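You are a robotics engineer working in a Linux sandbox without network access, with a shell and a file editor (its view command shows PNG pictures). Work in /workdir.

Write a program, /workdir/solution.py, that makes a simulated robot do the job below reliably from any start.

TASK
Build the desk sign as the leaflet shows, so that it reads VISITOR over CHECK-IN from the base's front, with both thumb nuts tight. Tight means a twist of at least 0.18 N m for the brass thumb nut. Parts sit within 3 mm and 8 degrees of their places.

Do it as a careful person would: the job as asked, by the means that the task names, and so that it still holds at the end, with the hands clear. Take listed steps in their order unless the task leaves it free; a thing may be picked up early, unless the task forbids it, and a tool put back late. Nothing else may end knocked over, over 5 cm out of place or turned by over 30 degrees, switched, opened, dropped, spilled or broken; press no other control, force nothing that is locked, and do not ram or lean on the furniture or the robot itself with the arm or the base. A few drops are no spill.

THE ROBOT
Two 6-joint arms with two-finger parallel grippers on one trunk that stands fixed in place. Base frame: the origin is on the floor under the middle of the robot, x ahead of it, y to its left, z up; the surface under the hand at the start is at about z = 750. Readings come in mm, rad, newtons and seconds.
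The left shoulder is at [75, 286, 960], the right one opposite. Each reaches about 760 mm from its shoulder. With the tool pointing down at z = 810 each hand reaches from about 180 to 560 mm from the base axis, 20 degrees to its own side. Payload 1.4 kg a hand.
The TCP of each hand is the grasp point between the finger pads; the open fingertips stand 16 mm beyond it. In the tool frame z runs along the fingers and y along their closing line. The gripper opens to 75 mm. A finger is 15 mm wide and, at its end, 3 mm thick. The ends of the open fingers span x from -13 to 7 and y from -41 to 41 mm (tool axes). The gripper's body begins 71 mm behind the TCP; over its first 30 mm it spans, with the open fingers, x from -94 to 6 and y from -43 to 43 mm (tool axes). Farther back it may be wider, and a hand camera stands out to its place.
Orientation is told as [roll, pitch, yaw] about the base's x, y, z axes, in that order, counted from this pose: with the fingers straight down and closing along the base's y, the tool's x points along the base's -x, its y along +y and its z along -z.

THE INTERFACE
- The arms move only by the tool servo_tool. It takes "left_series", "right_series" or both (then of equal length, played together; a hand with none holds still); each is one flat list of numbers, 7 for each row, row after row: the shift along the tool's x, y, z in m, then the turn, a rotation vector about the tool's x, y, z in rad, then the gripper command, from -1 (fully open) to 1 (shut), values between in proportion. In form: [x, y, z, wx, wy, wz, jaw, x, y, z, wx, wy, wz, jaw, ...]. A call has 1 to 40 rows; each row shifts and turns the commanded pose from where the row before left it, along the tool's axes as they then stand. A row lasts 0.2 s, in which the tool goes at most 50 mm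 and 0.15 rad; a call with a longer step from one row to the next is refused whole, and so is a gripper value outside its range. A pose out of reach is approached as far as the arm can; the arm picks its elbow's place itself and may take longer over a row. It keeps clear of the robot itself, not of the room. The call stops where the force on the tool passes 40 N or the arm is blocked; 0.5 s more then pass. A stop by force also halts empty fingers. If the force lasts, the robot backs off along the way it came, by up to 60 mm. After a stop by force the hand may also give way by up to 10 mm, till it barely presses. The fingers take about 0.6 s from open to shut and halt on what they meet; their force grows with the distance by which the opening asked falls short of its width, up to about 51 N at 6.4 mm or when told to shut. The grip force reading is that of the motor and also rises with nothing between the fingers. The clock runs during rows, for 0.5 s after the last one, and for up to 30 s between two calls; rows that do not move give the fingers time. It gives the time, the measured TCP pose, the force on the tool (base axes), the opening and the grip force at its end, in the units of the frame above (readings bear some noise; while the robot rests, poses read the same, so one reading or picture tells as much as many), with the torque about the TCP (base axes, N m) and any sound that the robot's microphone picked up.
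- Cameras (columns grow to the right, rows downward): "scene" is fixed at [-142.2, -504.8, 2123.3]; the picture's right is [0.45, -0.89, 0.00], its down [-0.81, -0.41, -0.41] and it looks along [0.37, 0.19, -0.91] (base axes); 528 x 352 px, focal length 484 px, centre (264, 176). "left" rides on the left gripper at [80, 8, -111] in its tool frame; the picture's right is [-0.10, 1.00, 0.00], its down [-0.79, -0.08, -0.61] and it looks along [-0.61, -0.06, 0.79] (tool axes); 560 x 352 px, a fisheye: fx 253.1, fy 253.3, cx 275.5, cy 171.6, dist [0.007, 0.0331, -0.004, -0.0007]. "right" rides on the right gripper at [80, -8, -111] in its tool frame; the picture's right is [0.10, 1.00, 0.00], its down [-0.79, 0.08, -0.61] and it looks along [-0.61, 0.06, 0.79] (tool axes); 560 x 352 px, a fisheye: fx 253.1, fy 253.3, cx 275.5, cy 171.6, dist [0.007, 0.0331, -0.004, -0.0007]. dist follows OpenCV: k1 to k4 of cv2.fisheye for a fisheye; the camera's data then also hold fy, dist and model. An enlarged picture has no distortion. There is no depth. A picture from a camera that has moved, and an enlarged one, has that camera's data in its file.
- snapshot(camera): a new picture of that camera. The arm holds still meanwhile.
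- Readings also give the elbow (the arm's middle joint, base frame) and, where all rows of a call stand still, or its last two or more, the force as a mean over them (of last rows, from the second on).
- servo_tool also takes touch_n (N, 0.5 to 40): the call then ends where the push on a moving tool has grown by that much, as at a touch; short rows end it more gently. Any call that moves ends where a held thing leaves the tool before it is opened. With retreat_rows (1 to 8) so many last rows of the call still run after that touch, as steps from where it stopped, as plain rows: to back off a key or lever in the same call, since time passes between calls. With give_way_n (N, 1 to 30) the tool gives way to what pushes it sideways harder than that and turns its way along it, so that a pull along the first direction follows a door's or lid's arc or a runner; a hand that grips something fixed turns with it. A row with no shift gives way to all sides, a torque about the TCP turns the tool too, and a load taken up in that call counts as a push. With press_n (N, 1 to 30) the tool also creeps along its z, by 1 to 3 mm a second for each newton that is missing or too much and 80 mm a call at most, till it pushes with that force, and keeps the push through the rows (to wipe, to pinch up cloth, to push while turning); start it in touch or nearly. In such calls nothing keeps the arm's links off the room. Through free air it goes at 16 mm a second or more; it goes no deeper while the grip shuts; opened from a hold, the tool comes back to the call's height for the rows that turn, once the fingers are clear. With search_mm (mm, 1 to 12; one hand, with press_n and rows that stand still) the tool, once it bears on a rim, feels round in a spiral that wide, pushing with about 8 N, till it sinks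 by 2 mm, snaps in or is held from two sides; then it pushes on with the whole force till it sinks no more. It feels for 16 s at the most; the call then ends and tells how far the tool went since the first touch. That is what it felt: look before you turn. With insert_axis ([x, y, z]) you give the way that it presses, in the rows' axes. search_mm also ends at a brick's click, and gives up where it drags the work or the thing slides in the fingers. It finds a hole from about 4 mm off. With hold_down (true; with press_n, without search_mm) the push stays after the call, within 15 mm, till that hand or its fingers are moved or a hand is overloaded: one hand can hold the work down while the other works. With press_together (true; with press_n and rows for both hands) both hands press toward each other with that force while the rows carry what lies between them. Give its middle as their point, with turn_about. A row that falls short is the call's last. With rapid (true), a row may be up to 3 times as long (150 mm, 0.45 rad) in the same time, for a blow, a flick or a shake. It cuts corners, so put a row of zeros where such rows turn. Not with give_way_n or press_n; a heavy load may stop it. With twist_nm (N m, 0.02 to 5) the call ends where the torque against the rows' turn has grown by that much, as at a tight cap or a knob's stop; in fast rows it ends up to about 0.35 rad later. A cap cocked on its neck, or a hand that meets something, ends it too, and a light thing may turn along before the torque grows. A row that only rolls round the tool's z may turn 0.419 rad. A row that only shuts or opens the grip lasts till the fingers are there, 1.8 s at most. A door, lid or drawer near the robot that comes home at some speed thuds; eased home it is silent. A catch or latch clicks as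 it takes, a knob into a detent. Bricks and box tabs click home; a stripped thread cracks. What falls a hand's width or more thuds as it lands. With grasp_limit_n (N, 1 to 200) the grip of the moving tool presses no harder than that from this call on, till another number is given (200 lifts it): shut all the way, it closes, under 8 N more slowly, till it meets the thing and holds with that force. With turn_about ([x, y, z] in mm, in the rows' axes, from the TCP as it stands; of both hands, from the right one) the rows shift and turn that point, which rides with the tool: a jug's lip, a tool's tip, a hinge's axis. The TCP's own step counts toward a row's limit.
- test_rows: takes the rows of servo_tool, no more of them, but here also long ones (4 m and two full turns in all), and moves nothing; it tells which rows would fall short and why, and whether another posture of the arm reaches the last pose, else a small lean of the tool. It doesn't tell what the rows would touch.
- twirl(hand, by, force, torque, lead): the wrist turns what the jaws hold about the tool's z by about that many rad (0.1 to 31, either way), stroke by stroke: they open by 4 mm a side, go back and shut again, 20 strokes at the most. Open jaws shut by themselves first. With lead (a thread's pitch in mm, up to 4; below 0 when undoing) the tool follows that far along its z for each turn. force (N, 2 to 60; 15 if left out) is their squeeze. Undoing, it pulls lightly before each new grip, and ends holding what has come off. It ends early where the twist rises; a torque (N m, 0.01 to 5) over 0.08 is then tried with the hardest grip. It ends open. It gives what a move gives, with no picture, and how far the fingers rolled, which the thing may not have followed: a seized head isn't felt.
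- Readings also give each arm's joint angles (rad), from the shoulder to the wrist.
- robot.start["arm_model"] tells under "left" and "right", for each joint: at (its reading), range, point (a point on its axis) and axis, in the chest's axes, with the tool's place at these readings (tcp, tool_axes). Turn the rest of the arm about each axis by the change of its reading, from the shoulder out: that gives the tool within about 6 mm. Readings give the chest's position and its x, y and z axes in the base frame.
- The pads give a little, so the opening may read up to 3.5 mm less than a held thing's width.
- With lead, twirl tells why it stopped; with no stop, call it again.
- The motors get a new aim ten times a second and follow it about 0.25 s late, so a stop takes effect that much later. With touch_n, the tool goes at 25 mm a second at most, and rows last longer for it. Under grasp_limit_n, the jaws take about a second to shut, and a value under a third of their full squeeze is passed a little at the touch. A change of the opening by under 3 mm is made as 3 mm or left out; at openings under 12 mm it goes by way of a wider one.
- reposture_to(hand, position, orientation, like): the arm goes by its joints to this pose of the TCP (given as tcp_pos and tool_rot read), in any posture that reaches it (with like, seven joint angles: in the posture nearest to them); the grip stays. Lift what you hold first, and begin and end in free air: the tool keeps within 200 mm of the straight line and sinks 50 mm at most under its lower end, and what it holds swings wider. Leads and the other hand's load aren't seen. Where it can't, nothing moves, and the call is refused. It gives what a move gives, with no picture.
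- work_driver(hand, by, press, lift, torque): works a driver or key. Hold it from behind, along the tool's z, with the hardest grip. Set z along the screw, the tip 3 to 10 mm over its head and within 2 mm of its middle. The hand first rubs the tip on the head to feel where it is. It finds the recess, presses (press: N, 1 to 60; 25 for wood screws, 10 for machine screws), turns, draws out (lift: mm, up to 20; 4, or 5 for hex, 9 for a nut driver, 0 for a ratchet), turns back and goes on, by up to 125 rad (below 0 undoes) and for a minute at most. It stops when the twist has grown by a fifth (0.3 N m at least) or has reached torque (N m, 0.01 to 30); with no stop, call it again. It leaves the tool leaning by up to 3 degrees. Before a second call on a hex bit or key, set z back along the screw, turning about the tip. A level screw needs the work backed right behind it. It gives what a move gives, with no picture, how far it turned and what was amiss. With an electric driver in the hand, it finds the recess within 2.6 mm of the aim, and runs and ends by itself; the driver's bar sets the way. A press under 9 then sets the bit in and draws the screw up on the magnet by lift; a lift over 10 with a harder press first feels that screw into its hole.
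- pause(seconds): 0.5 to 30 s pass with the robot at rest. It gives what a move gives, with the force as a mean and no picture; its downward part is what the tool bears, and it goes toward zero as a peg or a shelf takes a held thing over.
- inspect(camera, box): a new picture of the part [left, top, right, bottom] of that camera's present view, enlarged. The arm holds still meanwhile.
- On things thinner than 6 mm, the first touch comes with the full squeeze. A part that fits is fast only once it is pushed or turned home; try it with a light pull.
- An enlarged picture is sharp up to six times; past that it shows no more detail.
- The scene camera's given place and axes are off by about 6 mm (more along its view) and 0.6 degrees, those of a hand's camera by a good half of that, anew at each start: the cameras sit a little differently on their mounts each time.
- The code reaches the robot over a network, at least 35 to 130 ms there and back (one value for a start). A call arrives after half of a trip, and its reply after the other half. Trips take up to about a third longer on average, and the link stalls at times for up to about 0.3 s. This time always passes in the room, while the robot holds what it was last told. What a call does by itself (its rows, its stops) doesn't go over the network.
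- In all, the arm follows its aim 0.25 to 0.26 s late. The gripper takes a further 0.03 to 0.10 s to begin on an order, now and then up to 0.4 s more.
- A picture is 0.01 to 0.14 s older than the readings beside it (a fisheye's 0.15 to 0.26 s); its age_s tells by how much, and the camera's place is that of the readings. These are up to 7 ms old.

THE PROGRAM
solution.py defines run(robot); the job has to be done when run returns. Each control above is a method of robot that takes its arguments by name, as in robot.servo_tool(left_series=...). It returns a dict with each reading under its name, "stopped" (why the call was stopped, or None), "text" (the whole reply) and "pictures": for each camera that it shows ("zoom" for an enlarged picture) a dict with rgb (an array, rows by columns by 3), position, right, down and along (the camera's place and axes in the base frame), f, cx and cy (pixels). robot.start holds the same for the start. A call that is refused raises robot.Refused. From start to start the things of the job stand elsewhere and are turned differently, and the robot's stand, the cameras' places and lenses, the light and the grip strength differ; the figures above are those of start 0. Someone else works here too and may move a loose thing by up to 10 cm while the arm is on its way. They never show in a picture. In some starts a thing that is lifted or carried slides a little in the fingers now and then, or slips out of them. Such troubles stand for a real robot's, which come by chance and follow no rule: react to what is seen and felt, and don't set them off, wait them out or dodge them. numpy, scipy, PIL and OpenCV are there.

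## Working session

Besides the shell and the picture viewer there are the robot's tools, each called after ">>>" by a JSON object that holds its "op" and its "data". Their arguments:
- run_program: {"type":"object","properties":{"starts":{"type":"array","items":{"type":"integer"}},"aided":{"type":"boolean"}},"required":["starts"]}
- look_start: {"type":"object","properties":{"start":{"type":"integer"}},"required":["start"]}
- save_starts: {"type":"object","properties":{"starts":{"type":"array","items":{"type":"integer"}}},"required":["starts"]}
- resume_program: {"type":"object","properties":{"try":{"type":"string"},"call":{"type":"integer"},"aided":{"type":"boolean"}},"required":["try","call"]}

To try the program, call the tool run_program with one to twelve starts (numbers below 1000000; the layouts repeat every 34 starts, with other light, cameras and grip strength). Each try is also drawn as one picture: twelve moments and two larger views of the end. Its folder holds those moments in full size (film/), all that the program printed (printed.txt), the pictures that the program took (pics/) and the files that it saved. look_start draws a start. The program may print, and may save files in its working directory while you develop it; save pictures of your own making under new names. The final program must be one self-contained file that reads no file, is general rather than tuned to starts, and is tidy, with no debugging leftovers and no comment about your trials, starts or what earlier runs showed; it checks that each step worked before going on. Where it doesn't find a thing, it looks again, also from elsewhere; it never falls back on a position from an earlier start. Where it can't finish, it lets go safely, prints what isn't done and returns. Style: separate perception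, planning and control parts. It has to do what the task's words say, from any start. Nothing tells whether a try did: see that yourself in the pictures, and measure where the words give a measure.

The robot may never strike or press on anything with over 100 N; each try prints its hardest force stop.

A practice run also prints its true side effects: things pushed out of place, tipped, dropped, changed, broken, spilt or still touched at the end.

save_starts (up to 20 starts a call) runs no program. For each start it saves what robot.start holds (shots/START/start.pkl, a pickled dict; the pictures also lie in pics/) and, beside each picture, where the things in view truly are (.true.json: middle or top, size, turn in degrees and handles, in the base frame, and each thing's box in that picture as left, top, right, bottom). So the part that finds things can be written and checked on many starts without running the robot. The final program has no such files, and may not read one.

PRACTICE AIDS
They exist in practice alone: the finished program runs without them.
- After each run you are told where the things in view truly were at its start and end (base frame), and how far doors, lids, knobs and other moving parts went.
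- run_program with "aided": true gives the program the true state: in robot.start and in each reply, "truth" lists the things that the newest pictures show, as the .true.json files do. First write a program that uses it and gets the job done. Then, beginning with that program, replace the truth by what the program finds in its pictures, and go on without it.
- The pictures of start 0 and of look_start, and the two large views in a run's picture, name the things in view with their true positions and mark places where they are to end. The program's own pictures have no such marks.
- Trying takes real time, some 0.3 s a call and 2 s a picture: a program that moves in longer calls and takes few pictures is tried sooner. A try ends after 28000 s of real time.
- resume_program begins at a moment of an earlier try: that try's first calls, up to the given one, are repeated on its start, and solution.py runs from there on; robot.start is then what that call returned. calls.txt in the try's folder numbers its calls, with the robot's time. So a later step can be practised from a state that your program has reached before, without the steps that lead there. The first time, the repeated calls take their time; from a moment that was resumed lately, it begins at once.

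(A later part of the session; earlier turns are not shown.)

```bash
cd /workdir; cat src/75_grasps.py
```

```text
# ======================================================================================
# Planning: grasps, and changes of grasp by way of the desk
# ======================================================================================

class Grasp:
    """The tool's pose in a thing's frame, the width between the pads, and how poor a hold it is.

    With a skew the fingers meet the thing turned by that much, and align it as they shut."""

    def __init__(self, tool, width, cost, skew=None):
        self.tool, self.width, self.cost = tool, width, cost
        self.entry = tool if skew is None else frame(rotation(skew)) @ tool
        self.gap = round(min(width + 18 + (0 if skew is None else 24 * np.linalg.norm(skew)), MAX_GAP))


Hold = namedtuple("Hold", "arm grasp")
Stage = namedtuple("Stage", "release rest cost")
STEEPEST, STAGE_COST, TYPICAL_SQUEEZE = -0.4, 12.0, 1.2
GRIPPER_HULL = gripper_points(30)[ConvexHull(gripper_points(30)).vertices]


def grasp_frame(closing, approach, tip):
    """The tool's pose with the fingertips' middle at `tip`."""
    return frame(np.c_[np.cross(closing, approach), closing, approach], tip - 16 * approach)


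def tile_grasps():
    """Grasps across each pair of faces, from all around, deep and shallow."""
    grasps = []
    for axis, flip, angle in itertools.product(range(3), (1, -1), np.arange(0, 360, 10) * DEG):
        closing = flip * np.eye(3)[axis]
        approach = np.roll([0, np.cos(angle), np.sin(angle)], axis)
        steep = abs(approach[2])
        for aside in (0, -13, 13, -19, 19)[:1 + 2 * (axis < 2) * ((steep < 0.9) * 1 + (steep < 0.7))]:
            aim, slope = aside * UP, np.maximum(np.abs(approach), 1e-9)
            before, beyond = (((TILE / 2 + way * aim * np.sign(approach)) / slope).min() for way in (1, -1))
            for bite, cost in ((24, 0.0), (17, 0.5), (9.5, 2.0), (6.5, 3.5)):
                if bite < before + beyond + 1 and (bite > 7 or before < 10):
                    tool = grasp_frame(closing, approach, aim + (bite - before) * approach)
                    grasps.append(Grasp(tool, TILE[axis], cost + 0.5 * axis + (aside / 18)**2))
    return grasps


def nut_grasps():
    """Grasps across the head, from above, from below and from the side; and across the faces."""
    grasps = []
    for beyond, cost in ((6.5, 0.0), (3.5, 1.0), (1.0, 2.5)):
        for angle in np.arange(0, 360, 10) * DEG:
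            approach = np.array([np.sin(angle), 0, np.cos(angle)])
            tool = grasp_frame(np.array([0, 1, 0]), approach, 2.5 * UP + beyond * approach)
            grasps.append(Grasp(tool, 2 * NUT_HEAD[0], cost))
        for flip in (1, -1):
            tool = grasp_frame(flip * UP, np.array([1, 0, 0]), np.array([beyond - 3, 0, 0]))
            grasps.append(Grasp(tool, NUT_HEAD[2] - NUT_COLLAR[1], cost + 3))
    return grasps


def rail_grasps():
    """Grasps across a rail near its right end, with the camera on that end's side."""
    return [Grasp(shift(0, -along, depth) @ frame(rot_x(tilt * DEG) @ rot_z(np.pi / 2) @ FINGERS_DOWN)
                  @ shift(0, 0, -16), 28.0, abs(along - 115) / 12 + abs(tilt) / 20 + cost)
            for along in (70, 85, 100, 115, 124) for tilt in (-10, 0, 10, 20, 30)
            for depth, cost in ((-6, 0.0), (-2, 1.0), (2.5, 3.0))]


GRASPS = {Tile: tile_grasps(), Nut: nut_grasps(), Rail: rail_grasps()}

# By how many degrees a grasp may be skewed about the vertical, and about a level axis.
SKEWS = {Tile: ((-28, -14, 14, 28), (-8, 8)), Nut: ((-10, 10), ()), Rail: ((), (-10, -5, 5, 10))}

# How a part may be let go on the desk, how it then rests, and what that costs.
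RESTS = {
    Tile: [(np.eye(3), np.eye(3), 0.0),
           *((turn(way * np.pi / 2),) * 2 + (6.0,) for turn in (rot_x, rot_y) for way in (-1, 1))],
    Nut: [(np.eye(3), np.eye(3), 0.0), *((rot_y(way * 15 * DEG), np.eye(3), 2.5) for way in (-1, 1)),
          *((rot_y(way * angle * DEG), rot_y(way * np.pi / 2), cost)
            for way in (-1, 1) for angle, cost in ((90, 8.0), (102, 10.0)))],
    Rail: [(np.eye(3), np.eye(3), 0.0)]}


def skewed(grasp, thing):
    """The skewed variants of a grasp, for a thing as it lies."""
    up = thing.pose[2, :3]
    axes = up, np.cross(up, grasp.tool[:3, 1])
    return [Grasp(grasp.tool, grasp.width, grasp.cost + abs(angle) / 5, axis * angle * DEG)
            for axis, angles in zip(axes, SKEWS[type(thing)]) for angle in angles]


def rough_costs(arms, tools, poses):
    """About how awkward each arm's tool, given in a thing's frame, is at each of the thing's
    poses; this minds only the arm and the desk."""
    tools, costs = np.reshape(tools, (-1, 4, 4)), np.full((len(arms), len(poses)), np.inf)
    steep = tools[:, :3, 2] @ poses[:, 2, :3].T < STEEPEST
    for arm in dict.fromkeys(arms):
        pairs = np.argwhere(steep & np.array([other is arm for other in arms])[:, None])
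        for rows, columns in (part.T for part in np.array_split(pairs, len(pairs) // 20000 + 1)):
            placed = poses[columns] @ tools[rows]
            height = (placed[:, 2, :3] @ GRIPPER_HULL.T).min(1) + placed[:, 2, 3] - DESK
            room = joint_room(arm.rough_joints(placed))
            cost = (3 * (1 + placed[:, 2, 2]) + 0.1 / np.maximum(room, 0.02)
                    + np.maximum(6 / np.maximum(height, TIGHT), TYPICAL_SQUEEZE))
            costs[rows, columns] = np.where((room > 0.02) & (height > TIGHT), cost, np.inf)
    return costs


def leeway(arm, tool, move, distances):
    """The first of these distances by which the arm can move the tool from a pose; else 0."""
    return next((d for d in distances if arm.joints_for(move(tool, d), margin=0.04) is not None), 0.0)


def grasp_cost(arm, tool, grasp, obstacles, needed=TIGHT):
    """How awkward it is to take or leave a thing with the tool at a pose; inf if impossible."""
    joints = arm.joints_for(tool, margin=0.02 + 0.015 * needed)
    if tool[2, 2] > STEEPEST or joints is None:
        return np.inf
    opened, closed = gripper_points(grasp.gap), gripper_points(round(grasp.width))
    clear = obstacles.clearance(transform(tool, opened), 12.0)
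    if clear <= needed or not obstacles.allow_links(arm, joints):
        return np.inf
    back, lift = leeway(arm, tool, backed, APPROACHES), leeway(arm, tool, raised, LIFTS)
    if not (back and lift):
        return np.inf
    for way, points in [*((backed(tool, share * back), opened) for share in (0.2, 0.45, 0.7, 1)),
                        *((raised(tool, share * lift), closed) for share in (0, 0.5, 1))]:
        clear = obstacles.clearance(transform(way, points), clear)
        if clear <= needed:
            return np.inf
    return (3 * (1 + tool[2, 2]) + 6 / clear + 0.1 / joint_room(joints)
            + (APPROACHES[0] - back + LIFTS[0] - lift) / 15)


def free_spots(scene, thing, shunned):
    """Places on the bare desk with room around them, spread out, as (cost, place)."""
    spots = level_grid(DESK, 12.0).reshape(-1, 3)
    spots = spots[(spots[:, :2] @ scene.extent[:, :2].T + scene.extent[:, 2]).max(1) < -25]
    for other in shunned:
        spots = spots[other.distance(spots) > 130]
    low, high = (np.min([other.distance(spots + height * UP) for other in scene.things(thing)
                         if other.corners[:, 2].max() > DESK + height], 0) for height in (2, 95))
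    costs = np.where(low > 32, 60 / np.clip(low, 32, 90) + 80 / np.clip(high, 20, 160), np.inf)
    chosen = []
    while np.isfinite(costs.min()):
        chosen.append((costs.min(), spots[costs.argmin()]))
        costs[np.linalg.norm(spots - chosen[-1][1], axis=1) < 60] = np.inf
    return chosen


def stages(thing, spots, obstacles):
    """The ways in which a thing can be left at these spots."""
    corners = transform(inverse(thing.pose), thing.corners)

    def on_desk(axes, spot):
        return frame(axes, spot - (corners @ axes[2]).min() * UP)

    found = [Stage(on_desk(rot_z(yaw) @ release, spot), on_desk(rot_z(yaw) @ rest, spot),
                   STAGE_COST + cost + own + np.linalg.norm(spot - thing.place) / 400)
             for cost, spot in spots for release, rest, own in RESTS[type(thing)]
             for yaw in np.arange(0, 360, 30) * DEG]
    if isinstance(thing, Rail):
        points = load_points(thing, shift(0, 0, 8))
        found = [s for s in found if obstacles.clearance(transform(s.rest, points), 8.0) > 7.5]
    return found


class Transfer:
    """Plans how a thing gets into a grasp that suits a goal, by way of the desk if need be.

    `goal(arm, grasp)` tells how awkward a grasp is for what is to be done with the thing; without
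    a goal any stage will do that is not near the shunned things. All choices are first rated
    roughly; the most promising are then rated exactly."""

    def __init__(self, scene, thing, arms, goal=None, shunned=()):
        self.thing, self.obstacles = thing, Obstacles(scene.things(thing))
        self.aliases = np.array(thing.aliases)
        self.holds = [Hold(arm, grasp) for arm in arms for grasp in GRASPS[type(thing)]]
        self.goals = np.array([goal(*hold) if goal else np.inf for hold in self.holds])
        if np.isfinite(self.goals).any():
            self.goals -= self.goals.min()
        self.stages = stages(thing, free_spots(scene, thing, shunned), self.obstacles)
        self.releases, self.rests = (np.reshape([stage[k] for stage in self.stages], (-1, 4, 4)) for k in (0, 1))
        self.own = np.array([stage.cost for stage in self.stages])

    @staticmethod
    def _leavings(holds, releases):
        """The rough costs of leaving the thing from these holds at these poses."""
        return rough_costs([hold.arm for hold in holds], [hold.grasp.tool for hold in holds], releases)

    def _takings(self, holds, poses):
        """The rough costs of taking the thing, by hold, pose and alias."""
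        costs = rough_costs([hold.arm for hold in holds], [hold.grasp.entry for hold in holds],
                            (poses[:, None] @ self.aliases).reshape(-1, 4, 4))
        own = np.array([hold.grasp.cost for hold in holds])
        return (costs + own[:, None]).reshape(len(holds), len(poses), len(self.aliases))

    def _take(self, hold, pose, rough):
        """The exact cost of taking the thing at a pose, and the alias with which it is lowest."""
        (arm, grasp), best = hold, (np.inf, None)
        for k in np.argsort(rough):
            if rough[k] < best[0]:
                cost = grasp.cost + grasp_cost(arm, pose @ self.aliases[k] @ grasp.entry, grasp, self.obstacles)
                best = (cost, self.aliases[k]) if cost < best[0] else best
        return best

    def _onward(self, goals, column):
        """The exact cost of a stage and of going on from it."""
        pose, finals, best = self.rests[column], np.flatnonzero(np.isfinite(goals)), np.inf
        takings = self._takings([self.holds[row] for row in finals], pose[None])[:, 0]
        rough = takings.min(1) + goals[finals]
        for k in np.argsort(rough)[:8]:
            if rough[k] < best:
                best = min(best, self._take(self.holds[finals[k]], pose, takings[k])[0] + goals[finals[k]])
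        return self.own[column] + best

    def _rough_onward(self, goals):
        """The rough cost of each stage and of going on from it."""
        finals, onward = np.flatnonzero(np.isfinite(goals)), np.full(len(self.stages), np.inf)
        for rows in np.array_split(finals, len(finals) // 30 + 1):
            takings = self._takings([self.holds[row] for row in rows], self.rests).min(2)
            onward = np.minimum(onward, (takings + goals[rows, None]).min(0, initial=np.inf))
        return self.own + onward

    def _best(self, holds, takings, leavings, onward, goals):
        """The total cost, the hold's number and the stage of the best way through a stage."""
        onward, rated = onward.copy(), set()
        for _ in range(1500 if leavings.size else 0):
            totals = takings[:, None] + leavings + onward
            row, column = np.unravel_index(totals.argmin(), totals.shape)
            if not np.isfinite(totals[row, column]):
                break
            if goals is not None and column not in rated:
                onward[column] = self._onward(goals, column)
                rated.add(column)
            elif (row, column) not in rated:
                arm, grasp = holds[row]
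                leavings[row, column] = grasp_cost(arm, self.releases[column] @ grasp.tool, grasp, self.obstacles)
                rated.add((row, column))
            else:
                return totals[row, column], row, self.stages[column]
        return np.inf, None, None

    def _staging(self, holds, takings):
        """The best way through a stage from which the goal is one, two or three grasps away;
        failing that, through any stage."""
        leavings, goals = self._leavings(holds, self.releases), self.goals
        for _ in range(3):
            onward = self._rough_onward(goals)
            best = self._best(holds, takings, leavings, onward, goals)
            if np.isfinite(best[0]):
                return best
            useful = np.argsort(onward)[:min(np.isfinite(onward).sum(), 150)]
            goals = (self._leavings(self.holds, self.releases[useful]) + onward[useful]).min(1, initial=np.inf)
        cost, row, stage = self._best(holds, takings, leavings, self.own, None)
        return cost + 3 * STAGE_COST, row, stage

    def _first(self, holds, goals):
        pose = self.thing.pose
        rough = self._takings(holds, pose[None])[:, 0]
        takes = {row: self._take(holds[row], pose, rough[row]) for row in np.flatnonzero(np.isfinite(goals))}
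        cost, row = min(((takes[row][0] + goals[row], row) for row in takes), default=(np.inf, None))
        stage = None
        if cost > STAGE_COST + 6:
            takes = [self._take(hold, pose, costs) for hold, costs in zip(holds, rough)]
            rows = [row for row, take in enumerate(takes) if np.isfinite(take[0])]
            staged = self._staging([holds[row] for row in rows], np.array([takes[row][0] for row in rows]))
            if staged[0] < cost:
                cost, row, stage = staged[0], rows[staged[1]], staged[2]
        return (*holds[row], takes[row][1], stage) if np.isfinite(cost) else None

    def first_hold(self, direct=True):
        """The arm, the grasp and the alias with which to take the thing, and its stage, which is
        None if the grasp suits the goal; None if the thing can't be taken."""
        goals = self.goals if direct else np.full(len(self.holds), np.inf)
        found = self._first(self.holds, goals)
        if found is None:
            holds = [Hold(arm, variant) for arm, grasp in self.holds for variant in skewed(grasp, self.thing)]
            found = self._first(holds, np.repeat(goals, len(holds) // len(goals)))
        return found

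    def stage_for(self, arm, grasp):
        """Where to leave the thing that is held with this grasp."""
        stage = self._staging([Hold(arm, grasp)], np.zeros(1))[2]
        if stage is None:
            raise Trouble(f"there is no place for {self.thing.name}")
        return stage


# ======================================================================================
# Planning: the parts' places
# ======================================================================================

TILT_ACROSS, TILT_ALONG = 11 * DEG, 4.5 * DEG
NUT_HOVER, STARTING_HEIGHTS, TURNING_HEIGHTS = 18.0, (-3, 11), (-6, 0)


class Slot:
    """A tile's place. The tile goes in leaning to the left and to one side (`side` is 1 away
    from the reader, -1 toward), so that one corner leads. That corner's place is told from
    the slot's own corner: inward across the slot, inward along it, and up from the rim."""

    def __init__(self, host, index, side=1):
        self.host, self.index, self.side = host, index, side
        self.ways = np.array([-side, -1, 1])
        self.lead = np.array([side, 1, -1]) * TILE / 2
        self.rim = np.array([0, slot_y(index, len(host.row)), host.height])
        self.corner = self.rim - self.ways * (*SLOT_SIZE, 0) / 2

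    @property
    def seat(self):
        return self.host.pose @ shift(*self.rim + (TILE[2] / 2 - SLOT_DEPTH) * UP)

    def leaning(self, place, lean=1.0):
        """The tile's pose with its leading corner at a place, and that share of the full lean."""
        axes = rot_y(lean * self.side * TILT_ACROSS) @ rot_x(-lean * TILT_ALONG)
        return self.host.pose @ frame(axes, self.corner + self.ways * place) @ shift(*-self.lead)

    def place_of(self, pose):
        """The place of the leading corner of a tile with this pose."""
        return (transform(inverse(self.host.pose) @ pose, self.lead) - self.corner) * self.ways

    def direction(self, vector):
        return self.host.pose[:3, :3] @ (self.ways * vector)

    def cost(self, arm, grasp, obstacles, needed=TIGHT):
        """How awkward a grasp is for putting a tile in; the camera has to be on the right."""
        x, y, z = grasp.tool[:3, :3].T
        tip = transform(grasp.tool, (0, 0, 16))
        if abs(y[0]) < 0.95 or x[1] > -0.6 or z[1] < -0.2 or not -6 < tip[2] < 19:
            return np.inf
        poses = [self.leaning((3, 3, -3)), self.leaning((0.6, 0.6, -SLOT_DEPTH), 0.0)]
        return sum(grasp_cost(arm, pose @ grasp.tool, grasp, obstacles, needed) for pose in poses)


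def rail_cost(arm, grasp, rail, base, obstacles):
    """How awkward a grasp is for putting a rail over the posts."""
    tools = [base.pose @ shift(0, 0, height) @ grasp.tool for height in (rail.seat, POST_TIP + 15)]
    if arm.joints_for(tools[1], margin=0.08) is None:
        return np.inf
    return grasp_cost(arm, tools[0], grasp, obstacles)


def stroke_yaws(arm, tip, tool, heights):
    """The yaws, clockwise, through which an arm can turn a nut at these heights over a post's
    tip; `tool` is the tool's pose in the nut's frame."""
    yaws = heading(tip - arm.foot) + np.arange(112, -113, -8) * DEG
    free = [all(arm.joints_for(frame(rot_z(yaw), tip + height * UP) @ tool, margin=0.08) is not None
                for height in heights) for yaw in yaws]
    runs, count = ndimage.label(free)
    return max((yaws[runs == k + 1] for k in range(count)), key=len, default=yaws[:0])


def starting_yaws(arm, tip, tool):
    """The yaws of a nut's first turn; at the first of them it can also be held over the tip."""
    yaws, high = (stroke_yaws(arm, tip, tool, heights) for heights in (STARTING_HEIGHTS, [NUT_HOVER + 8]))
    return yaws[yaws <= high[0]] if np.isin(high, yaws).any() else yaws[:0]


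def turning_tool(arm, tip):
    """The tool's pose, in a seated nut's frame, with which an arm has the longest stroke."""
    tools = [frame(rot_y(-tilt * DEG) @ FINGERS_DOWN, 3.5 * UP) @ shift(0, 0, -12) for tilt in (0, 10, 20, 30)]
    return max(tools, key=lambda tool: len(stroke_yaws(arm, tip, tool, TURNING_HEIGHTS)) - 12 * abs(tool[2, 0]))


def nut_cost(arm, grasp, tip):
    """How awkward a grasp is for starting a nut on a post."""
    if grasp.tool[2, 2] > -np.cos(35 * DEG) or abs(grasp.tool[2, 1]) > 0.1:
        return np.inf
    count = len(starting_yaws(arm, tip, grasp.tool))
    return 100 / count + 4 * abs(grasp.tool[2, 0]) if count > 10 else np.inf
```

```bash
cd /workdir; cat src/80_hand.py src/85_skills.py
```

```text
# ======================================================================================
# Control: one hand
# ======================================================================================

HALF_BAND = np.array([0.004, 0.015, 0.015, 0.010, 0.012, 0.011])
STIFFNESS = np.array([80.0, 80.0, 80.0, 10.0, 10.0, 10.0]) * 1000
ROW_SHIFT, ROW_TURN, MAX_ROWS, FAST = 45.0, 0.14, 40, 60.0


class Hand:
    """Moves one arm. Its joints stop short of their command by a friction band, so each
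    command is sent that far beyond its goal; the bands are learned on the way."""

    def __init__(self, robot, side):
        self.robot, self.side = robot, side
        self.reading = robot.start
        read = self.read_pose()
        self.arm = Arm(side, inverse(read) @ camera_pose(robot.start["pictures"][side]))
        self.command = self.joints
        self.band, self.anchored, self.strain = HALF_BAND.copy(), np.zeros(6), 0.0
        self.jaw, self.white = -1.0, np.zeros(3, np.float32)
        self.lens = Picture(robot.start["pictures"][side], self.arm, self.command, self.gap, self.white)
        self.held, self.grip, self.width = None, None, 0.0

    def read_pose(self):
        axes = Rotation.from_euler("xyz", self.reading[self.side + "_tool_rot"]).as_matrix()
        return frame(axes @ FINGERS_DOWN, self.reading[self.side + "_tcp_pos"])

    @property
    def joints(self):
        return self.arm.backward(self.read_pose())

    @property
    def preload(self):
        return np.clip((self.command - self.joints) / 0.003, -1, 1)

    @property
    def tool(self):
        return self.arm.true_tool(self.joints, self.preload)

    @property
    def gap(self):
        return self.reading[self.side + "_finger_gap"]

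    @property
    def twist(self):
        """The torque against a clockwise turn about the vertical, with the joints' friction."""
        return self.reading[self.side + "_moment"][2]

    @property
    def grasp(self):
        return Grasp(inverse(self.grip), self.width, 0.0)

    @property
    def holds(self):
        return self.held is not None and self.width - 4 < self.gap < self.width + 2.5

    def look(self):
        data = self.robot.snapshot(camera=self.side)["pictures"][self.side]
        return Picture(data, self.arm, self.command, self.gap, self.white)

    def zoom(self, points, least=60.0):
        """An enlarged picture that holds these points."""
        pixels = self.lens.seen_from(self.joints).project(points)
        size = np.array(self.lens.rgb.shape[1::-1])
        half = np.clip(np.ptp(pixels, axis=0).max() / 2 + 8, least / 2, size[1] / 2)
        middle = np.clip((pixels.min(0) + pixels.max(0)) / 2, half, size - half)
        box = np.r_[middle - half, middle + half].round().tolist()
        data = self.robot.inspect(camera=self.side, box=box)["pictures"]["zoom"]
        return Picture(data, self.arm, self.command, self.gap, self.white)

    def send(self, commands, rest=1, **options):
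        """Play one row for each joint command, and some rows that stand still."""
        poses = [self.arm.forward(joints) for joints in [self.command, *commands]]
        steps = [inverse(a) @ b for a, b in zip(poses, poses[1:])] + [np.eye(4)] * rest
        rows = np.array([[*(step[:3, 3] / 1000), *rotation_vector(step), self.jaw] for step in steps])
        for first in range(0, len(rows), MAX_ROWS):
            series = {self.side + "_series": rows[first:first + MAX_ROWS].ravel().tolist()}
            try:
                self.reading = self.robot.servo_tool(**series, **options)
                stopped = self.reading["stopped"] or ("short" in self.reading["text"] and "it fell short")
            except self.robot.Refused as refusal:
                stopped = refusal
            if stopped:
                self.command, self.anchored, self.strain = self.joints, np.zeros(6), 0.0
                raise Trouble(f"the {self.side} arm stopped: {stopped}")
        self.command = commands[-1] if len(commands) else self.command

    def _rows_to(self, start, end, pace):
        """Commands from one to another in steps that a row can make."""
        for count in itertools.count(1):
            commands = np.linspace(start, end, count + 1)
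            poses = [self.arm.forward(joints) for joints in commands]
            steps = np.array([difference(a, b) for a, b in zip(poses, poses[1:])])
            turn, move = np.linalg.norm(steps.reshape(-1, 2, 3), axis=2).max(0)
            if turn < ROW_TURN and move < ROW_SHIFT and (np.abs(end - start) * LEVERS).max() < pace * count:
                return list(commands[1:])

    def follow(self, postures, pace=FAST, dwell=1, strains=None, least=0.2):
        """Go through these postures, in a straight line of the joints from each to the next.

        With strains, the commands lie that much farther still, to push on something. In free
        air the joints come to rest a band short of the command; that tells where the command
        is, and how wide the bands are."""
        commands, here, free = [self.command], self.joints, strains is None
        lead, run = self.command - here - self.strain, np.zeros(6)
        for posture, strain in zip(postures, [0.0] * len(postures) if free else strains):
            step = posture - here
            moving = np.abs(step) * LEVERS > np.where(step * lead >= self.band * np.abs(step) / 2, 0, least)
            posture = np.where(moving, posture, here)
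            turned = np.where(moving, np.sign(step) * self.band, lead)
            if np.abs(turned - lead).max() > 0.004:
                commands += self._rows_to(commands[-1], here + turned + self.strain, FAST)
            commands += self._rows_to(commands[-1], posture + turned + strain, pace)
            commands += commands[-1:] * dwell
            run = np.where(moving & (run * step < 0), 0, run) + posture - here
            here, lead, self.strain = posture, turned, strain
        before = self.joints
        self.send(commands[1:], max(2 - dwell, 0))
        if free:
            way = np.sign(lead)
            slid = (np.abs(run) > 0.015) | ((self.joints - before) * way * LEVERS > 0.4)
            short = (self.command - self.joints) * way - self.band
            self.band = self.band + 0.15 * np.clip(short, -0.01, 0.01) * (self.anchored == -way)
            self.anchored = np.where(slid, way, 0)
            stuck = np.clip(self.command - self.joints, -self.band, self.band)
            self.command = self.joints + np.where(slid, way * self.band, stuck)

    def posture_for(self, tool):
        """The joints for a true pose, with the backlash of the way there."""
        joints = self.arm.joints_for(tool, self.preload, 0.0)
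        if joints is None:
            raise Trouble("a pose is out of reach")
        moving = np.abs(joints - self.joints) > 0.001
        preload = np.where(moving, np.sign(joints - self.joints), self.preload)
        better = self.arm.joints_for(tool, preload, 0.0)
        return joints if better is None else better

    def line(self, *goals, pace=15.0):
        """Go through true poses in straight lines."""
        postures = []
        for start, goal in zip([self.tool, *goals], goals):
            twist = difference(start, goal)
            count = int(max(np.linalg.norm(twist[3:]) / 14, np.linalg.norm(twist[:3]) / 0.1)) + 1
            postures += [self.posture_for(nudged(start, twist * (k + 1) / count)) for k in range(count)]
        self.follow(postures, pace, dwell=0)

    def push(self, stages, point, pace=4.0):
        """Go through true poses while a point of the tool pushes with a force; stages are
        pairs of a pose and a force."""
        postures = [self.posture_for(tool) for tool, _ in stages]
        strains = [self.arm.point_rates(joints, point) @ force / STIFFNESS
                   for joints, (_, force) in zip(postures, stages)]
        self.follow(postures, pace, dwell=0, strains=strains, least=0.7)

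    def trim(self, goal, within=1.0, tries=3):
        """Bring the tool to a true pose near by; gives the error left."""
        for attempt in range(tries + 1):
            twist = difference(self.tool, goal)
            error = max(np.linalg.norm(twist[3:]), 60 * np.linalg.norm(twist[:3]))
            if error < within or attempt == tries:
                return error
            posture = self.posture_for(goal)
            miss = np.abs(posture - self.joints) * LEVERS
            self.follow([np.where(miss > min(0.5 * within, 0.5 * miss.max()), posture, self.joints)], dwell=0)

    def relax(self):
        """Take the push out of the joints."""
        self.send(self._rows_to(self.command, self.joints, FAST), rest=0)
        self.anchored, self.strain = np.zeros(6), 0.0

    def anchor(self):
        """Move every joint a little, upward, to learn where its command is."""
        self.follow([self.joints - 0.03 * np.r_[np.sign(self.joints[0]), 1, 1, np.sign(self.joints[3:])]])

    def aim_gap(self, gap):
        """The fingers go to this gap during the next move."""
        self.jaw = float(np.clip(1 - 2 * gap / MAX_GAP, -1, 1))

    def open(self, gap):
        self.aim_gap(gap)
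        self.send([], rest=2)

    def shut(self, squeeze=200):
        self.aim_gap(0)
        self.send([], rest=2, grasp_limit_n=squeeze)

    def take(self, thing, grasp):
        """Shut on a thing; the pads centre it and turn it square to themselves."""
        self.shut()
        self.held, self.width = thing, grasp.width
        off = inverse(self.tool) @ thing.pose @ grasp.entry
        self.grip = twist_frame(np.r_[rotation_vector(off), off[:3, 3]] * (0, 1, 0, 1, 0, 1)) @ inverse(grasp.tool)
        if not self.holds:
            raise Trouble(f"{thing.name} is not between the fingers")
        thing.held = True

    def measure(self, *points):
        """Take a picture of the held thing, and of these points, and correct the grip by it."""
        thing = self.held
        if not self.holds:
            raise Trouble(f"{thing.name} is no longer between the fingers")
        thing.pose = self.tool @ self.grip
        picture = self.look() if isinstance(thing, Rail) else self.zoom(np.concatenate([thing.corners, *points]))
        self.grip = find_in_hand(thing, self.grip, picture)
        return picture

    def release(self):
        """Open gently and draw the fingers back."""
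        self.relax()
        self.open(max(self.gap, self.width) + 18)
        if self.held is not None:
            self.held.held = False
        self.held = None
        self.withdraw()

    def lift(self):
        self.line(raised(self.tool, leeway(self.arm, self.tool, raised, (*LIFTS, 10))))

    def withdraw(self):
        """Go back along the fingers, or else upward, as far as the arm can."""
        tool = self.tool
        for move, distances in ((backed, APPROACHES), (raised, LIFTS), (backed, (20, 10))):
            if distance := leeway(self.arm, tool, move, distances):
                return self.line(move(tool, distance), pace=20)


# ======================================================================================
# Control: fitting the parts
# ======================================================================================

NO_FORCE = np.zeros(3)


class Seating:
    """Puts the held tile into a slot. Its leading corner goes in where there is room, is
    pushed into the slot's corner, and stays there while the tile is raised upright."""

    HIGH, OVER = (4.0, 7.0, 50.0), (3.2, 4.0)

    def __init__(self, hand, slot, scene):
        self.hand, self.slot, self.scene, self.host = hand, slot, scene, slot.host

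    def tool(self, place, lean=1.0):
        return self.slot.leaning(place, lean) @ inverse(self.hand.grip)

    def felt(self):
        return self.slot.place_of(self.hand.tool @ self.hand.grip)

    def push(self, *stages, pace=4.0):
        """Stages are the leading corner's place, the lean, and the force toward the corner."""
        self.hand.push([(self.tool(place, lean), -self.slot.direction(force)) for place, lean, force in stages],
                       transform(self.hand.grip, self.slot.lead), pace)

    def measure(self):
        around = transform(self.host.pose, self.slot.rim + box_corners((-24, -60, 0), (24, 16, 0)))
        picture = self.hand.measure(around)
        self.slot.host = self.scene.as_seen(self.host, picture)
        return picture

    def touch_down(self):
        """Set the tile on the rim. A picture tells least along its line of sight, so the tile
        is taken to be where, on that line, it touches."""
        self.hand.line(self.tool((*self.OVER, 12)), pace=10)
        self.hand.line(self.tool((*self.OVER, 3)), pace=4)
        self.hand.trim(self.tool((*self.OVER, 3)), 1.8, 1)
        self.push(((*self.OVER, -4.5), 1.0, NO_FORCE), pace=3)
        eye, pose = self.measure().eye, self.hand.held.pose
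        poses = [shift(*step * unit(transform(pose, self.slot.lead) - eye)) @ pose
                 for step in np.arange(-5, 5, 0.1)]
        places = np.array([self.slot.place_of(pose) for pose in poses])
        depths = ((SLOT_SIZE - places[:, :2]) * np.tan([TILT_ACROSS, TILT_ALONG])).min(1)
        touching = places[:, 2] < -depths * np.all(places[:, :2] > 0, axis=1)
        if touching.any() and not touching[0]:
            self.hand.grip = inverse(self.hand.tool) @ poses[touching.argmax()]

    def slide_in(self):
        """Whether the tile goes down to the slot's floor."""
        corner = (0.4, 0.2, min(self.felt()[2], -1.8) - 0.3)
        self.push((corner, 1.0, (3, 3, 4)))
        if np.any(self.felt()[:2] > (1.6, 1.4)):
            self.push((corner, 1.0, (4.5, 4.5, 3)))
        if np.any(self.felt()[:2] < (-3, -4.5)):
            return False
        self.push(((0.7, 0.3, -4.5), 0.8, (2.3, 2.3, 4)), ((0.5, 0.3, -6), 0.55, (1.7, 1.7, 5.5)),
                  ((0.3, 0.2, -7), 0.3, (1.5, 1.5, 7)), pace=5)
        if self.felt()[2] > -4.5:
            return False
        self.push(((0.5, 0.5, -7), 0.0, (0, 0, 5)), pace=6)
        return self.felt()[2] < -5.5

    def run(self):
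        for _ in range(4):
            self.measure()
            obstacles = Obstacles(self.scene.things(self.hand.held))
            if not np.isfinite(self.slot.cost(self.hand.arm, self.hand.grasp, obstacles, 0.0)):
                break
            self.touch_down()
            if self.slide_in():
                return
            self.hand.relax()
            self.hand.line(raised(self.hand.tool, 18), pace=6)
            self.hand.line(self.tool(self.HIGH))
        raise Trouble("the tile doesn't go into its slot")


class Mounting:
    """Puts the held rail over the posts: at each step of theirs first the hole near the hand,
    then the far one, which is swung to and fro until it drops."""

    def __init__(self, hand, scene):
        self.hand, self.scene, self.base = hand, scene, scene.base

    def tool(self, near, far, offset=(0, 0), swing=0.0):
        """The tool's pose with the holes at these heights."""
        axes = rot_z(swing / (2 * POST_Y)) @ rot_x((far - near) / (2 * POST_Y))
        hole = frame(axes, (offset[0], offset[1] - POST_Y, near))
        return self.base.pose @ hole @ shift(0, POST_Y, 0) @ inverse(self.hand.grip)

    def beside(self, height):
        return self.tool(POST_TIP + height, POST_TIP + height + 2, (-30, 0))

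    def felt(self):
        """The heights of the near hole and of the far one."""
        holes = np.c_[Base.posts, (0, 0)]
        return transform(inverse(self.base.pose) @ self.hand.tool @ self.hand.grip, holes)[:, 2]

    def push(self, tools, force=NO_FORCE):
        self.hand.push([(tool, force) for tool in tools], transform(self.hand.grip, (0, -60, 0)), 3)

    def pass_step(self, level):
        """Whether both holes go over the step of the posts that ends at this height."""
        self.hand.line(self.tool(level + 5, level + 12), pace=8)
        self.hand.trim(self.tool(level + 5, level + 12))
        self.push([self.tool(level - 5, level + 7)])
        for radius in (1.5, 3.0):
            if self.felt()[0] > level - 2.5:
                self.push([self.tool(level - 5, level + 7, offset) for offset in [*circle(radius, 0, 8), (0, 0)]])
        if self.felt()[0] > level - 2.5:
            return False
        self.push([self.tool(level - 6, level - 9)])
        for width in (9, 18):
            self.push([self.tool(level - 6, level - 9, swing=swing) for swing in (width, -width, 0)])
            if self.felt()[1] < level - 4:
                return True
        return False

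    def run(self):
        seat = self.hand.held.seat
        for _ in range(3):
            self.hand.line(self.beside(10))
            self.base = self.scene.as_seen(self.scene.base, self.hand.measure())
            if all(self.pass_step(top) for _, top in POST_STEPS[::-1] if top > seat):
                self.hand.line(self.tool(seat + 1, seat + 1), pace=6)
                self.push([self.tool(seat - 1, seat - 1)], -2 * UP)
                if np.all(self.felt() < seat + (2.5, 5)):
                    return
            self.hand.relax()
            self.hand.line(self.tool(POST_TIP + 12, POST_TIP + 14), pace=6)
        raise Trouble("the rail doesn't go over the posts")


class AtPost:
    """Work at the tip of one post."""

    def __init__(self, hand, post, scene):
        self.hand, self.post, self.scene = hand, post, scene
        self.tip = transform(scene.base.pose, (*post, POST_TIP))

    @property
    def shank(self):
        return self.tip + box_corners((-9, -9, -85), (9, 9, 0))

    def find_tip(self, picture):
        self.tip = transform(self.scene.as_seen(self.scene.base, picture).pose, (*self.post, POST_TIP))


class Threading(AtPost):
    """Puts the held thumb nut on a post and gives it its first turn."""

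    @property
    def yaws(self):
        if not np.isfinite(nut_cost(self.hand.arm, self.hand.grasp, self.tip)):
            raise Trouble("the nut has turned in the fingers")
        return starting_yaws(self.hand.arm, self.tip, self.hand.grasp.tool)

    def tool(self, height, yaw):
        """The tool's pose with the nut's collar that high over the post's tip."""
        return frame(rot_z(yaw), self.tip + (height - NUT_COLLAR[1]) * UP) @ inverse(self.hand.grip)

    def felt(self):
        """The nut's collar from the post's tip."""
        return transform(self.hand.tool @ self.hand.grip, NUT_COLLAR[1] * UP) - self.tip

    def push(self, height, yaws, force, pace):
        self.hand.push([(self.tool(height, yaw), -force * UP) for yaw in yaws], self.hand.grip[:3, 3], pace)

    def run(self):
        hand = self.hand
        for _ in range(4):
            hand.line(self.tool(NUT_HOVER, self.yaws[0]))
            self.find_tip(hand.measure(self.shank))
            yaws = self.yaws
            hand.line(self.tool(3, yaws[0]), pace=4)
            hand.trim(self.tool(3, yaws[0]), 0.7, 4)
            self.push(-6, yaws[:1], 0, 3)
            self.push(-9, yaws[:1], 2, 3)
            self.push(self.felt()[2] - 0.5, yaws, 3, FAST)
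            if self.felt()[2] < -3 and np.linalg.norm(self.felt()[:2]) < 5:
                return
            hand.relax()
            hand.line(self.tool(3, yaws[-1]), pace=4)
            hand.follow([hand.posture_for(self.tool(3, yaw)) for yaw in yaws[::-1]], dwell=0)
        raise Trouble("the nut doesn't go on its post")


class Screwing(AtPost):
    """Screws a started thumb nut down, stroke by stroke, and tightens it."""

    OPEN, LIGHT_SQUEEZE, WHOLE_WAY = 50.0, 14.0, 9 * 2 * np.pi
    SEATING_TWIST, TIGHT_TWIST, TIGHTENING_LEAD = 0.08, 0.28, 2.6 * DEG

    def __init__(self, hand, post, scene, nut):
        super().__init__(hand, post, scene)
        self.nut, self.hold = nut, turning_tool(hand.arm, self.tip)
        self.yaws = stroke_yaws(hand.arm, self.tip, self.hold, TURNING_HEIGHTS)
        self.friction = []

    def tool(self, yaw):
        return frame(rot_z(yaw), self.tip + (NUT_SEAT - POST_TIP) * UP) @ self.hold

    def above(self):
        """A pose over the nut from which the fingers can come down around it."""
        for yaw in self.yaws:
            if distance := leeway(self.hand.arm, self.tool(yaw), backed, APPROACHES[1:]):
                return backed(self.tool(yaw), distance)
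        raise Trouble("the nut is out of reach")

    @property
    def yaw(self):
        middle = self.yaws.mean()
        return middle + heading(rot_z(-middle) @ -self.hand.tool[:3, 0])

    def regrip(self, yaw, squeeze):
        """Let the nut go, turn to a yaw and grip it there."""
        hand = self.hand
        hand.relax()
        hand.open(self.OPEN)
        yaws = np.linspace(self.yaw, yaw, int(abs(yaw - self.yaw) / (8 * DEG)) + 2)
        hand.follow([hand.posture_for(self.tool(yaw)) for yaw in yaws], dwell=0)
        hand.shut(squeeze)
        if abs(hand.gap - 2 * NUT_HEAD[0]) > 4:
            raise Trouble("the nut is not on its post", self.nut)

    def turn(self, yaws):
        self.hand.push([(self.tool(yaw), -UP) for yaw in yaws], np.zeros(3), FAST)

    def run_down(self):
        """One stroke with a grip that slips at a light twist; whether the nut met the rail."""
        self.regrip(self.yaws[0], self.LIGHT_SQUEEZE)
        for part in np.array_split(self.yaws[1:], 3):
            self.turn(part)
            if len(self.friction) >= 3 and self.hand.twist > np.median(self.friction) + self.SEATING_TWIST:
                return True
            self.friction.append(self.hand.twist)
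        return False

    def tighten(self):
        """Whether the nut stands against the full twist. The wrist's command leads it by a
        fixed angle, which bounds the twist."""
        self.regrip(self.yaws[len(self.yaws) // 3], 200)
        start, stands = self.yaw, 0
        while stands < 2 and start - self.yaw < 50 * DEG:
            before = self.yaw
            self.turn([before - self.TIGHTENING_LEAD])
            firm = self.hand.twist > np.median(self.friction) + self.TIGHT_TWIST
            stands += firm or before - self.yaw < 0.2 * DEG
        return stands == 2 and firm

    def run(self):
        self.find_tip(self.hand.zoom(self.shank))
        self.hand.line(self.tool(self.yaw), pace=8)
        strokes = int(self.WHOLE_WAY / np.ptp(self.yaws))
        for stroke in range(2 * strokes):
            if (self.run_down() or stroke >= strokes) and self.tighten():
                return
        raise Trouble("the nut doesn't get tight")
```

```bash
cd /workdir; cat src/95_job.py devx.py off.py pl.py tr.py mont.py
```

```text
# ======================================================================================
# The job
# ======================================================================================

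class Job(Worker):
    """The leaflet's steps. Each is checked; it is due until it has passed, and again if the
    part that it built in turns out not to be there."""

    MOST_TROUBLES = 8

    def __init__(self, robot):
        super().__init__(robot)
        self.passed = {}
        self.steps = [("finding the parts", self.get_bearings),
                      *self.row_steps(LOWER_ROW, "lower"), ("the slotted rail", self.put_rail, True),
                      *self.row_steps(UPPER_ROW, "upper"), ("the top rail", self.put_rail, False)]
        for side, post in zip(("right", "left"), Base.posts):
            self.steps += [(f"starting the {side} nut", self.start_nut, post),
                           (f"tightening the {side} nut", self.tighten_nut, post)]

    def row_steps(self, row, name):
        return [*((f"tile {letter} in slot {index + 1} of the {name} row", self.put_tile, row, index)
                  for index, letter in enumerate(row)), (f"checking the {name} row", self.check_row, row)]

    def steps_due(self):
        return [step for step in self.steps
                if step[0] not in self.passed or self.passed[step[0]] not in [None, *self.scene.built]]

    def host_of(self, row):
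        return next(thing for thing in [self.scene.base, *self.scene.built] if getattr(thing, "row", "") == row)

    def tile_with(self, letter, goal):
        """A loose tile with this letter; tiles that can't be read where they lie are moved."""
        def effort(tile):
            return np.linalg.norm(tile.place - self.scene.base.place)

        for _ in range(8):
            if not any(tile.letter == letter for tile in self.scene.all_loose(Tile)):
                self.read_letters(self.scene.all_loose(Tile))
            found, unread = ([t for t in self.scene.all_loose(Tile) if t.letter == k] for k in (letter, None))
            if found:
                return min(found, key=effort)
            if unread:
                tile = min(unread, key=effort)
                self.study(tile)
                self.read_letters([tile])
                if tile.letter is None:
                    self.advance(tile, goal, direct=False)
            elif self.scene.lacks(Tile):
                self.search(Tile)
            else:
                for tile in self.scene.all_loose(Tile):
                    tile.letter = None
        raise Trouble(f"no tile {letter} is found")

    def put_tile(self, row, index):
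        host, hand = self.host_of(row), self.hands["right"]
        slots = [Slot(host, index, side) for side in (-1, 1)]
        obstacles = Obstacles(self.scene.things(*self.scene.all_loose(Tile), *self.scene.in_the_way()))

        @functools.lru_cache(maxsize=None)
        def goal(arm, grasp):
            return min(slot.cost(arm, grasp, obstacles) for slot in slots) if arm is hand.arm else np.inf

        tile = self.tile_with(row[index], goal)
        self.fetch(tile, goal)
        seating = Seating(hand, min(slots, key=lambda s: s.cost(hand.arm, hand.grasp, obstacles, 0.0)), self.scene)
        self.reach(hand, seating.tool(Seating.HIGH))
        seating.run()
        self.scene.build_in(tile, Slot(host, index).seat)
        hand.release()
        picture = hand.zoom(transform(tile.pose, box_corners((-20, -50, -24), (20, 18, 24))))
        if abs(self.scene.rise(tile, np.zeros(3), host, picture)) > 3:
            raise Trouble("the tile doesn't sit in its slot")
        self.trust(tile)
        return tile

    def check_row(self, row):
        """Read the row from the front."""
        tiles = [thing for thing in self.scene.built if isinstance(thing, Tile)][-len(row):]
        expected = [(tile.letter, tile.pose) for tile in tiles]
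        for tile in tiles:
            tile.letter = None
        try:
            self.read_letters(tiles)
            wrong = [tile for tile, (letter, pose) in zip(tiles, expected)
                     if tile.letter not in (None, letter) or not np.allclose(tile.pose, pose)]
        finally:
            for tile, (letter, pose) in zip(tiles, expected):
                tile.letter, tile.pose = letter, pose
        if wrong:
            raise Trouble(f"the row doesn't read {row}", wrong[0])

    def put_rail(self, slotted):
        hand, base = self.hands["right"], self.scene.base
        if not any(rail.slotted == slotted for rail in self.scene.all_loose(Rail)):
            self.search(Rail)
            raise Trouble("a rail is not found")
        rail = next(rail for rail in self.scene.all_loose(Rail) if rail.slotted == slotted)
        obstacles = Obstacles(self.scene.things(rail, *self.scene.in_the_way()))
        self.fetch(rail, lambda arm, grasp: rail_cost(arm, grasp, rail, base, obstacles) if arm is hand.arm else np.inf)
        mounting = Mounting(hand, self.scene)
        self.reach(hand, mounting.beside(15))
        mounting.run()
        self.scene.build_in(rail, base.pose @ shift(0, 0, rail.seat))
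        hand.release()
        for post in Base.posts:
            if abs(self.rise_at(rail, np.array([*post, rail.height]), post)) > 2.5:
                raise Trouble("the rail doesn't sit on its seat")
        self.trust(rail)
        return rail

    def rise_at(self, thing, point, post):
        """How far a point of a part on a post lies over its place."""
        base = self.scene.base
        points = transform(base.pose, box_corners((-20, -20, 10), (20, 20, 150)) + (*post, 0))
        ahead = transform(thing.pose, point) - 22 * base.pose[:3, 0]
        hand, _ = self.look_at([Target(thing, ahead[None], -base.pose[:3, 0], (0.35, 1.0), [], 0.0)])
        return self.scene.rise(thing, point, base, hand.zoom(points))

    def start_nut(self, post):
        tip = transform(self.scene.base.pose, (*post, POST_TIP))
        if not self.scene.all_loose(Nut):
            self.search(Nut)
            raise Trouble("a thumb nut is not found")
        nut = min(self.scene.all_loose(Nut), key=lambda nut: np.linalg.norm(nut.place - tip))
        hand = self.fetch(nut, functools.lru_cache(maxsize=None)(functools.partial(nut_cost, tip=tip)))
        threading = Threading(hand, post, self.scene)
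        self.reach(hand, threading.tool(NUT_HOVER, threading.yaws[0]))
        threading.run()
        self.scene.build_in(nut, self.scene.base.pose @ shift(*post, POST_TIP))
        hand.release()
        self.trust(nut)
        return nut

    def tighten_nut(self, post):
        seat = self.scene.base.pose @ shift(*post, NUT_SEAT)
        nut = min(self.scene.built, key=lambda thing: np.linalg.norm(thing.place - seat[:3, 3]))
        screwing = max((Screwing(hand, post, self.scene, nut) for hand in self.hands.values()),
                       key=lambda screwing: len(screwing.yaws) + 3 * (screwing.hand is self.active))
        screwing.hand.aim_gap(screwing.OPEN)
        self.reach(screwing.hand, screwing.above())
        screwing.run()
        screwing.hand.release()
        nut.pose = seat
        if abs(self.rise_at(nut, np.zeros(3), post)) > 2.5:
            raise Trouble("the nut doesn't sit on the rail")

    def work(self):
        """Do the steps that are due; gives the trouble at which it gives up, if any."""
        troubles, shaken = Counter(), False
        while self.steps_due():
            name, action, *arguments = self.steps_due()[0]
            try:
                if shaken and self.scene is not None:
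                    self.recover()
                else:
                    self.passed[name] = action(*arguments)
                shaken = False
            except Trouble as trouble:
                troubles[name] += 1
                if troubles[name] >= self.MOST_TROUBLES:
                    return trouble
                self.doubtful += [trouble.thing] * (trouble.thing is not None)
                shaken = True
        return None

    def leave(self):
        """Let go of what is held and take both hands out of the way."""
        for hand in (self.active, *self.hands.values()):
            try:
                if hand.held is not None:
                    self.free_hand()
                self.park(hand)
            except Trouble as trouble:
                print(f"The {hand.side} hand stays where it is: {trouble}.")


def run(robot):
    job = Job(robot)
    trouble = job.work()
    job.leave()
    if trouble is None:
        print("The sign reads VISITOR over CHECK-IN, and both thumb nuts are tight.")
    else:
        print(f"Not done ({trouble}):", "; ".join(step[0] for step in job.steps_due()))
# ---- dev helpers (appended to the sources for experiments)
import pickle, sys, os, re, time
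np.set_printoptions(precision=2, suppress=True, linewidth=200, legacy="1.25")
class _U(pickle.Unpickler):
    def find_class(self, m, n):
        return globals()[n] if m in ('sol', 'solution', '__main__', __name__) and n in globals() else super().find_class(m, n)
def start_number():
    return int(re.search(r'start(\d+)', os.getcwd()).group(1))
def load_cal(hands):
    C = _U(open(f'/workdir/cal/cal{start_number()}.pkl', 'rb')).load()
    for k, h in hands.items():
        h.arm.errors = C['arms'][k].errors; h.white = C['pics'][k][0].white
    return C
def deg6(t): return np.r_[t[:3] / DEG, t[3:]]
def rel(a, b):
    m = inverse(a) @ b; return deg6(np.r_[rotation_vector(m), m[:3, 3]])
_n = [0]
def show(p, things, tag='', reach=1.5, others=()):
    k = 2 if p.distortion is not None else 1
    im = cv2.resize((255 * (p.rgb[..., ::-1] / 255.)**.75).astype('u1'), None, fx=k, fy=k, interpolation=cv2.INTER_CUBIC)
    for t in things:
        e = t.outline(transform(inverse(t.pose), p.eye))
        for uv in p.project(transform(t.pose, e.points)):
            if np.abs(uv).max() < 2000: cv2.circle(im, tuple(int(round(v * 16)) for v in (uv + .5) * k - .5), 12, (0, 255, 0), -1, cv2.LINE_AA, 4)
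    cv2.putText(im, tag, (5, 15), 0, .5, (0, 255, 255)); _n[0] += 1
    cv2.imwrite(f'dbg_{_n[0]:03d}.png', im)
def brief(h):
    r = h.reading; s = h.side
    return f"t={r['t']:.1f} stop={r['stopped']} F={np.array(r[s+'_wrist_force'])} M={np.array(r[s+'_moment'])} gap={r[s+'_finger_gap']} gf={r[s+'_grasp_force']} lag={(h.command-h.joints)*1000}"
class _P(pickle.Pickler):
    def persistent_id(self, o):
        return o.__name__ if isinstance(o, type) and globals().get(o.__name__) is o and o.__module__ == __name__ else None
_U.persistent_load = lambda self, n: globals()[n]
def dump(o, path):
    with open(path, 'wb') as f: _P(f).dump(o)
def load(path): return _U(open(path, 'rb')).load()
"""offline helpers"""
import sys,os,time,pickle; sys.path.insert(0,'/workdir')
os.environ['OMP_NUM_THREADS']='1'; os.environ['OPENBLAS_NUM_THREADS']='1'
if not os.environ.get('NB'): os.system('python /workdir/build.py')
from sol import *
import sol, xl, sv
from mont import mont
from tr import truth
np.set_printoptions(precision=2,suppress=True,linewidth=200,legacy="1.25")
def survey(s):
    d=sv.load(s); arms={}; pics={'left':[],'right':[]}; zoom={}
    for p in d['pics']:
        side=p['side']
        if side not in arms: arms[side]=Arm(side,inverse(xl.read(p['reading'],side))@camera_pose(p))
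        q=Picture(p,arms[side],arms[side].backward(p['cmd']),75.,np.zeros(3,'f4')); q.tag=p['tag']
        if p['tag']=='fingers': zoom[side]=q
        else: pics[side].append(q)
    for side in pics:
        w=balance_white(pics[side])
        for q in pics[side]+[zoom[side]]: q.white=w
    return arms,pics,zoom
def ortho(pics,z,x=(100,750),y=(-800,450),step=2.,far=450):
    X,Y=np.meshgrid(np.arange(x[1],x[0],-step),np.arange(y[1],y[0],-step),indexing='ij'); P=np.stack([X,Y,np.full_like(X,z)],-1)
    acc=np.zeros(X.shape+(3,)); W=np.zeros(X.shape)+1e-12
    for p in pics:
        seen,_=p.shows('blue',P); dist=np.linalg.norm(P-p.eye,axis=-1); w=seen*(dist<far)*(300/dist)**4
        acc+=w[...,None]*sample(p.rgb,p.project(P)); W+=w
    return np.clip(acc/W[...,None]*1.3,0,255).astype('u1')[...,::-1].copy()
def draw(p,sightings,scale=2,gam=.75):
    im=cv2.resize((255*(p.rgb[...,::-1]/255.)**gam).astype('u1'),None,fx=scale,fy=scale,interpolation=cv2.INTER_CUBIC)
    for s in sightings:
        if s.picture is p and len(s.points):
            e=misfit(s)[0]
            for uv,k in zip(p.project(transform(s.thing.pose,s.points)),e):
                cv2.circle(im,tuple(int(round(v*16)) for v in (uv+.5)*scale-.5),14,(0,255,0) if abs(k)<2.5 else (0,0,255),-1,cv2.LINE_AA,4)
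    return im
"""offline planner test on calibrated scenes"""
from off import *
import tr
class U(pickle.Unpickler):
    def find_class(s,m,n): return getattr(sol,n) if hasattr(sol,n) and m in('sol','__main__','solution') else super().find_class(m,n)
def scene_of(s):
    C=U(open(f'cal/cal{s}.pkl','rb')).load(); sc=Scene.__new__(Scene); sc.base=C['base']; sc.trays=C['trays']; sc.built=[]
    sc.loose=[Rail(r.pose,r.slotted) for r in C['rails']]+C['tiles']+C['nuts']
    sc.fixtures=[*sc.trays,find_leaflet(sum(C['pics'].values(),[]),C['base']),C['stand'],*map(sc._cradle_under,sc.all_loose(Rail))]
    sc.extent=ConvexHull(np.concatenate([t.corners for t in [sc.base,*sc.trays,*sc.loose]])[:,:2]).equations
    return sc,C['arms']
def gs(g): 
    z=g.tool[:3,2]; return f"w{g.width:.0f} z{np.round(z,1)} tip{transform(g.tool,(0,0,16)).round()} c{g.cost:.1f}"
if __name__=='__main__':
  for s in map(int,sys.argv[1:]):
    sc,arms=scene_of(s); R=arms['right']; print(s,sc.base.place)
    for host in (sc.base,[r for r in sc.all_loose(Rail) if r.slotted][0]):
        if host is not sc.base: sc.build_in(host,sc.base.pose@shift(0,0,63.5))
        for i in range(len(host.row)):
            ob=Obstacles([t for t in sc.things() if t not in sc.all_loose(Tile)]); t0=time.time()
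            res=sorted([(Slot(host,i,side).cost(R,g,ob)+g.cost,side,round(np.arcsin(g.tool[1,2])/DEG),round(transform(g.tool,(0,0,16))[2])) for g in GRASPS[Tile] for side in (-1,1)])
            print('  ',i,round(time.time()-t0,1),[(round(r[0],1),*r[1:]) for r in res if r[0]<99][:6],sum(r[0]<99 for r in res))
            sc.built.append(Tile(Slot(host,i).seat))
import json,glob,pickle
def truth(s):
    out=[]
    for c in ['scene','left','right']:
        d=json.load(open(f'shots/{s}/pics/000_{c}.true.json'))
        for t in d['things']:
            if not any(o['name']==t['name'] and o['centre']==t['centre'] for o in out): out.append(t)
    return out
if __name__=='__main__':
  for s in range(34):
    T=truth(s); d=pickle.load(open(f'shots/{s}/start.pkl','rb'))
    print(s,len(T),'L',d['left_tcp_pos'],'R',d['right_tcp_pos'],'cam',d['pictures']['scene']['position'],d['pictures']['scene']['f'])
    print('    ',' '.join(f"{t['name'].replace('letter ','').replace(' tile','').replace(' rail','R')}({t['centre'][0]:.0f},{t['centre'][1]:.0f},{t['centre'][2]:.0f}|{t['yaw']:.0f}{'|T'+str(t['tilt']) if t['tilt'] else ''})" for t in T))
import sys,cv2,numpy as np
def mont(files,out,cols=2,scale=1.0):
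    ims=[cv2.imread(f) if isinstance(f,str) else f for f in files]
    if scale!=1: ims=[cv2.resize(i,None,fx=scale,fy=scale,interpolation=cv2.INTER_CUBIC) for i in ims]
    h=max(i.shape[0] for i in ims); w=max(i.shape[1] for i in ims)
    rows=(len(ims)+cols-1)//cols
    M=np.zeros((rows*h,cols*w,3),np.uint8)
    for k,i in enumerate(ims):
        M[k//cols*h:k//cols*h+i.shape[0],k%cols*w:k%cols*w+i.shape[1]]=i
    cv2.imwrite(out,M)
if __name__=='__main__':
    mont(sys.argv[4:],sys.argv[1],int(sys.argv[2]),float(sys.argv[3]))
```

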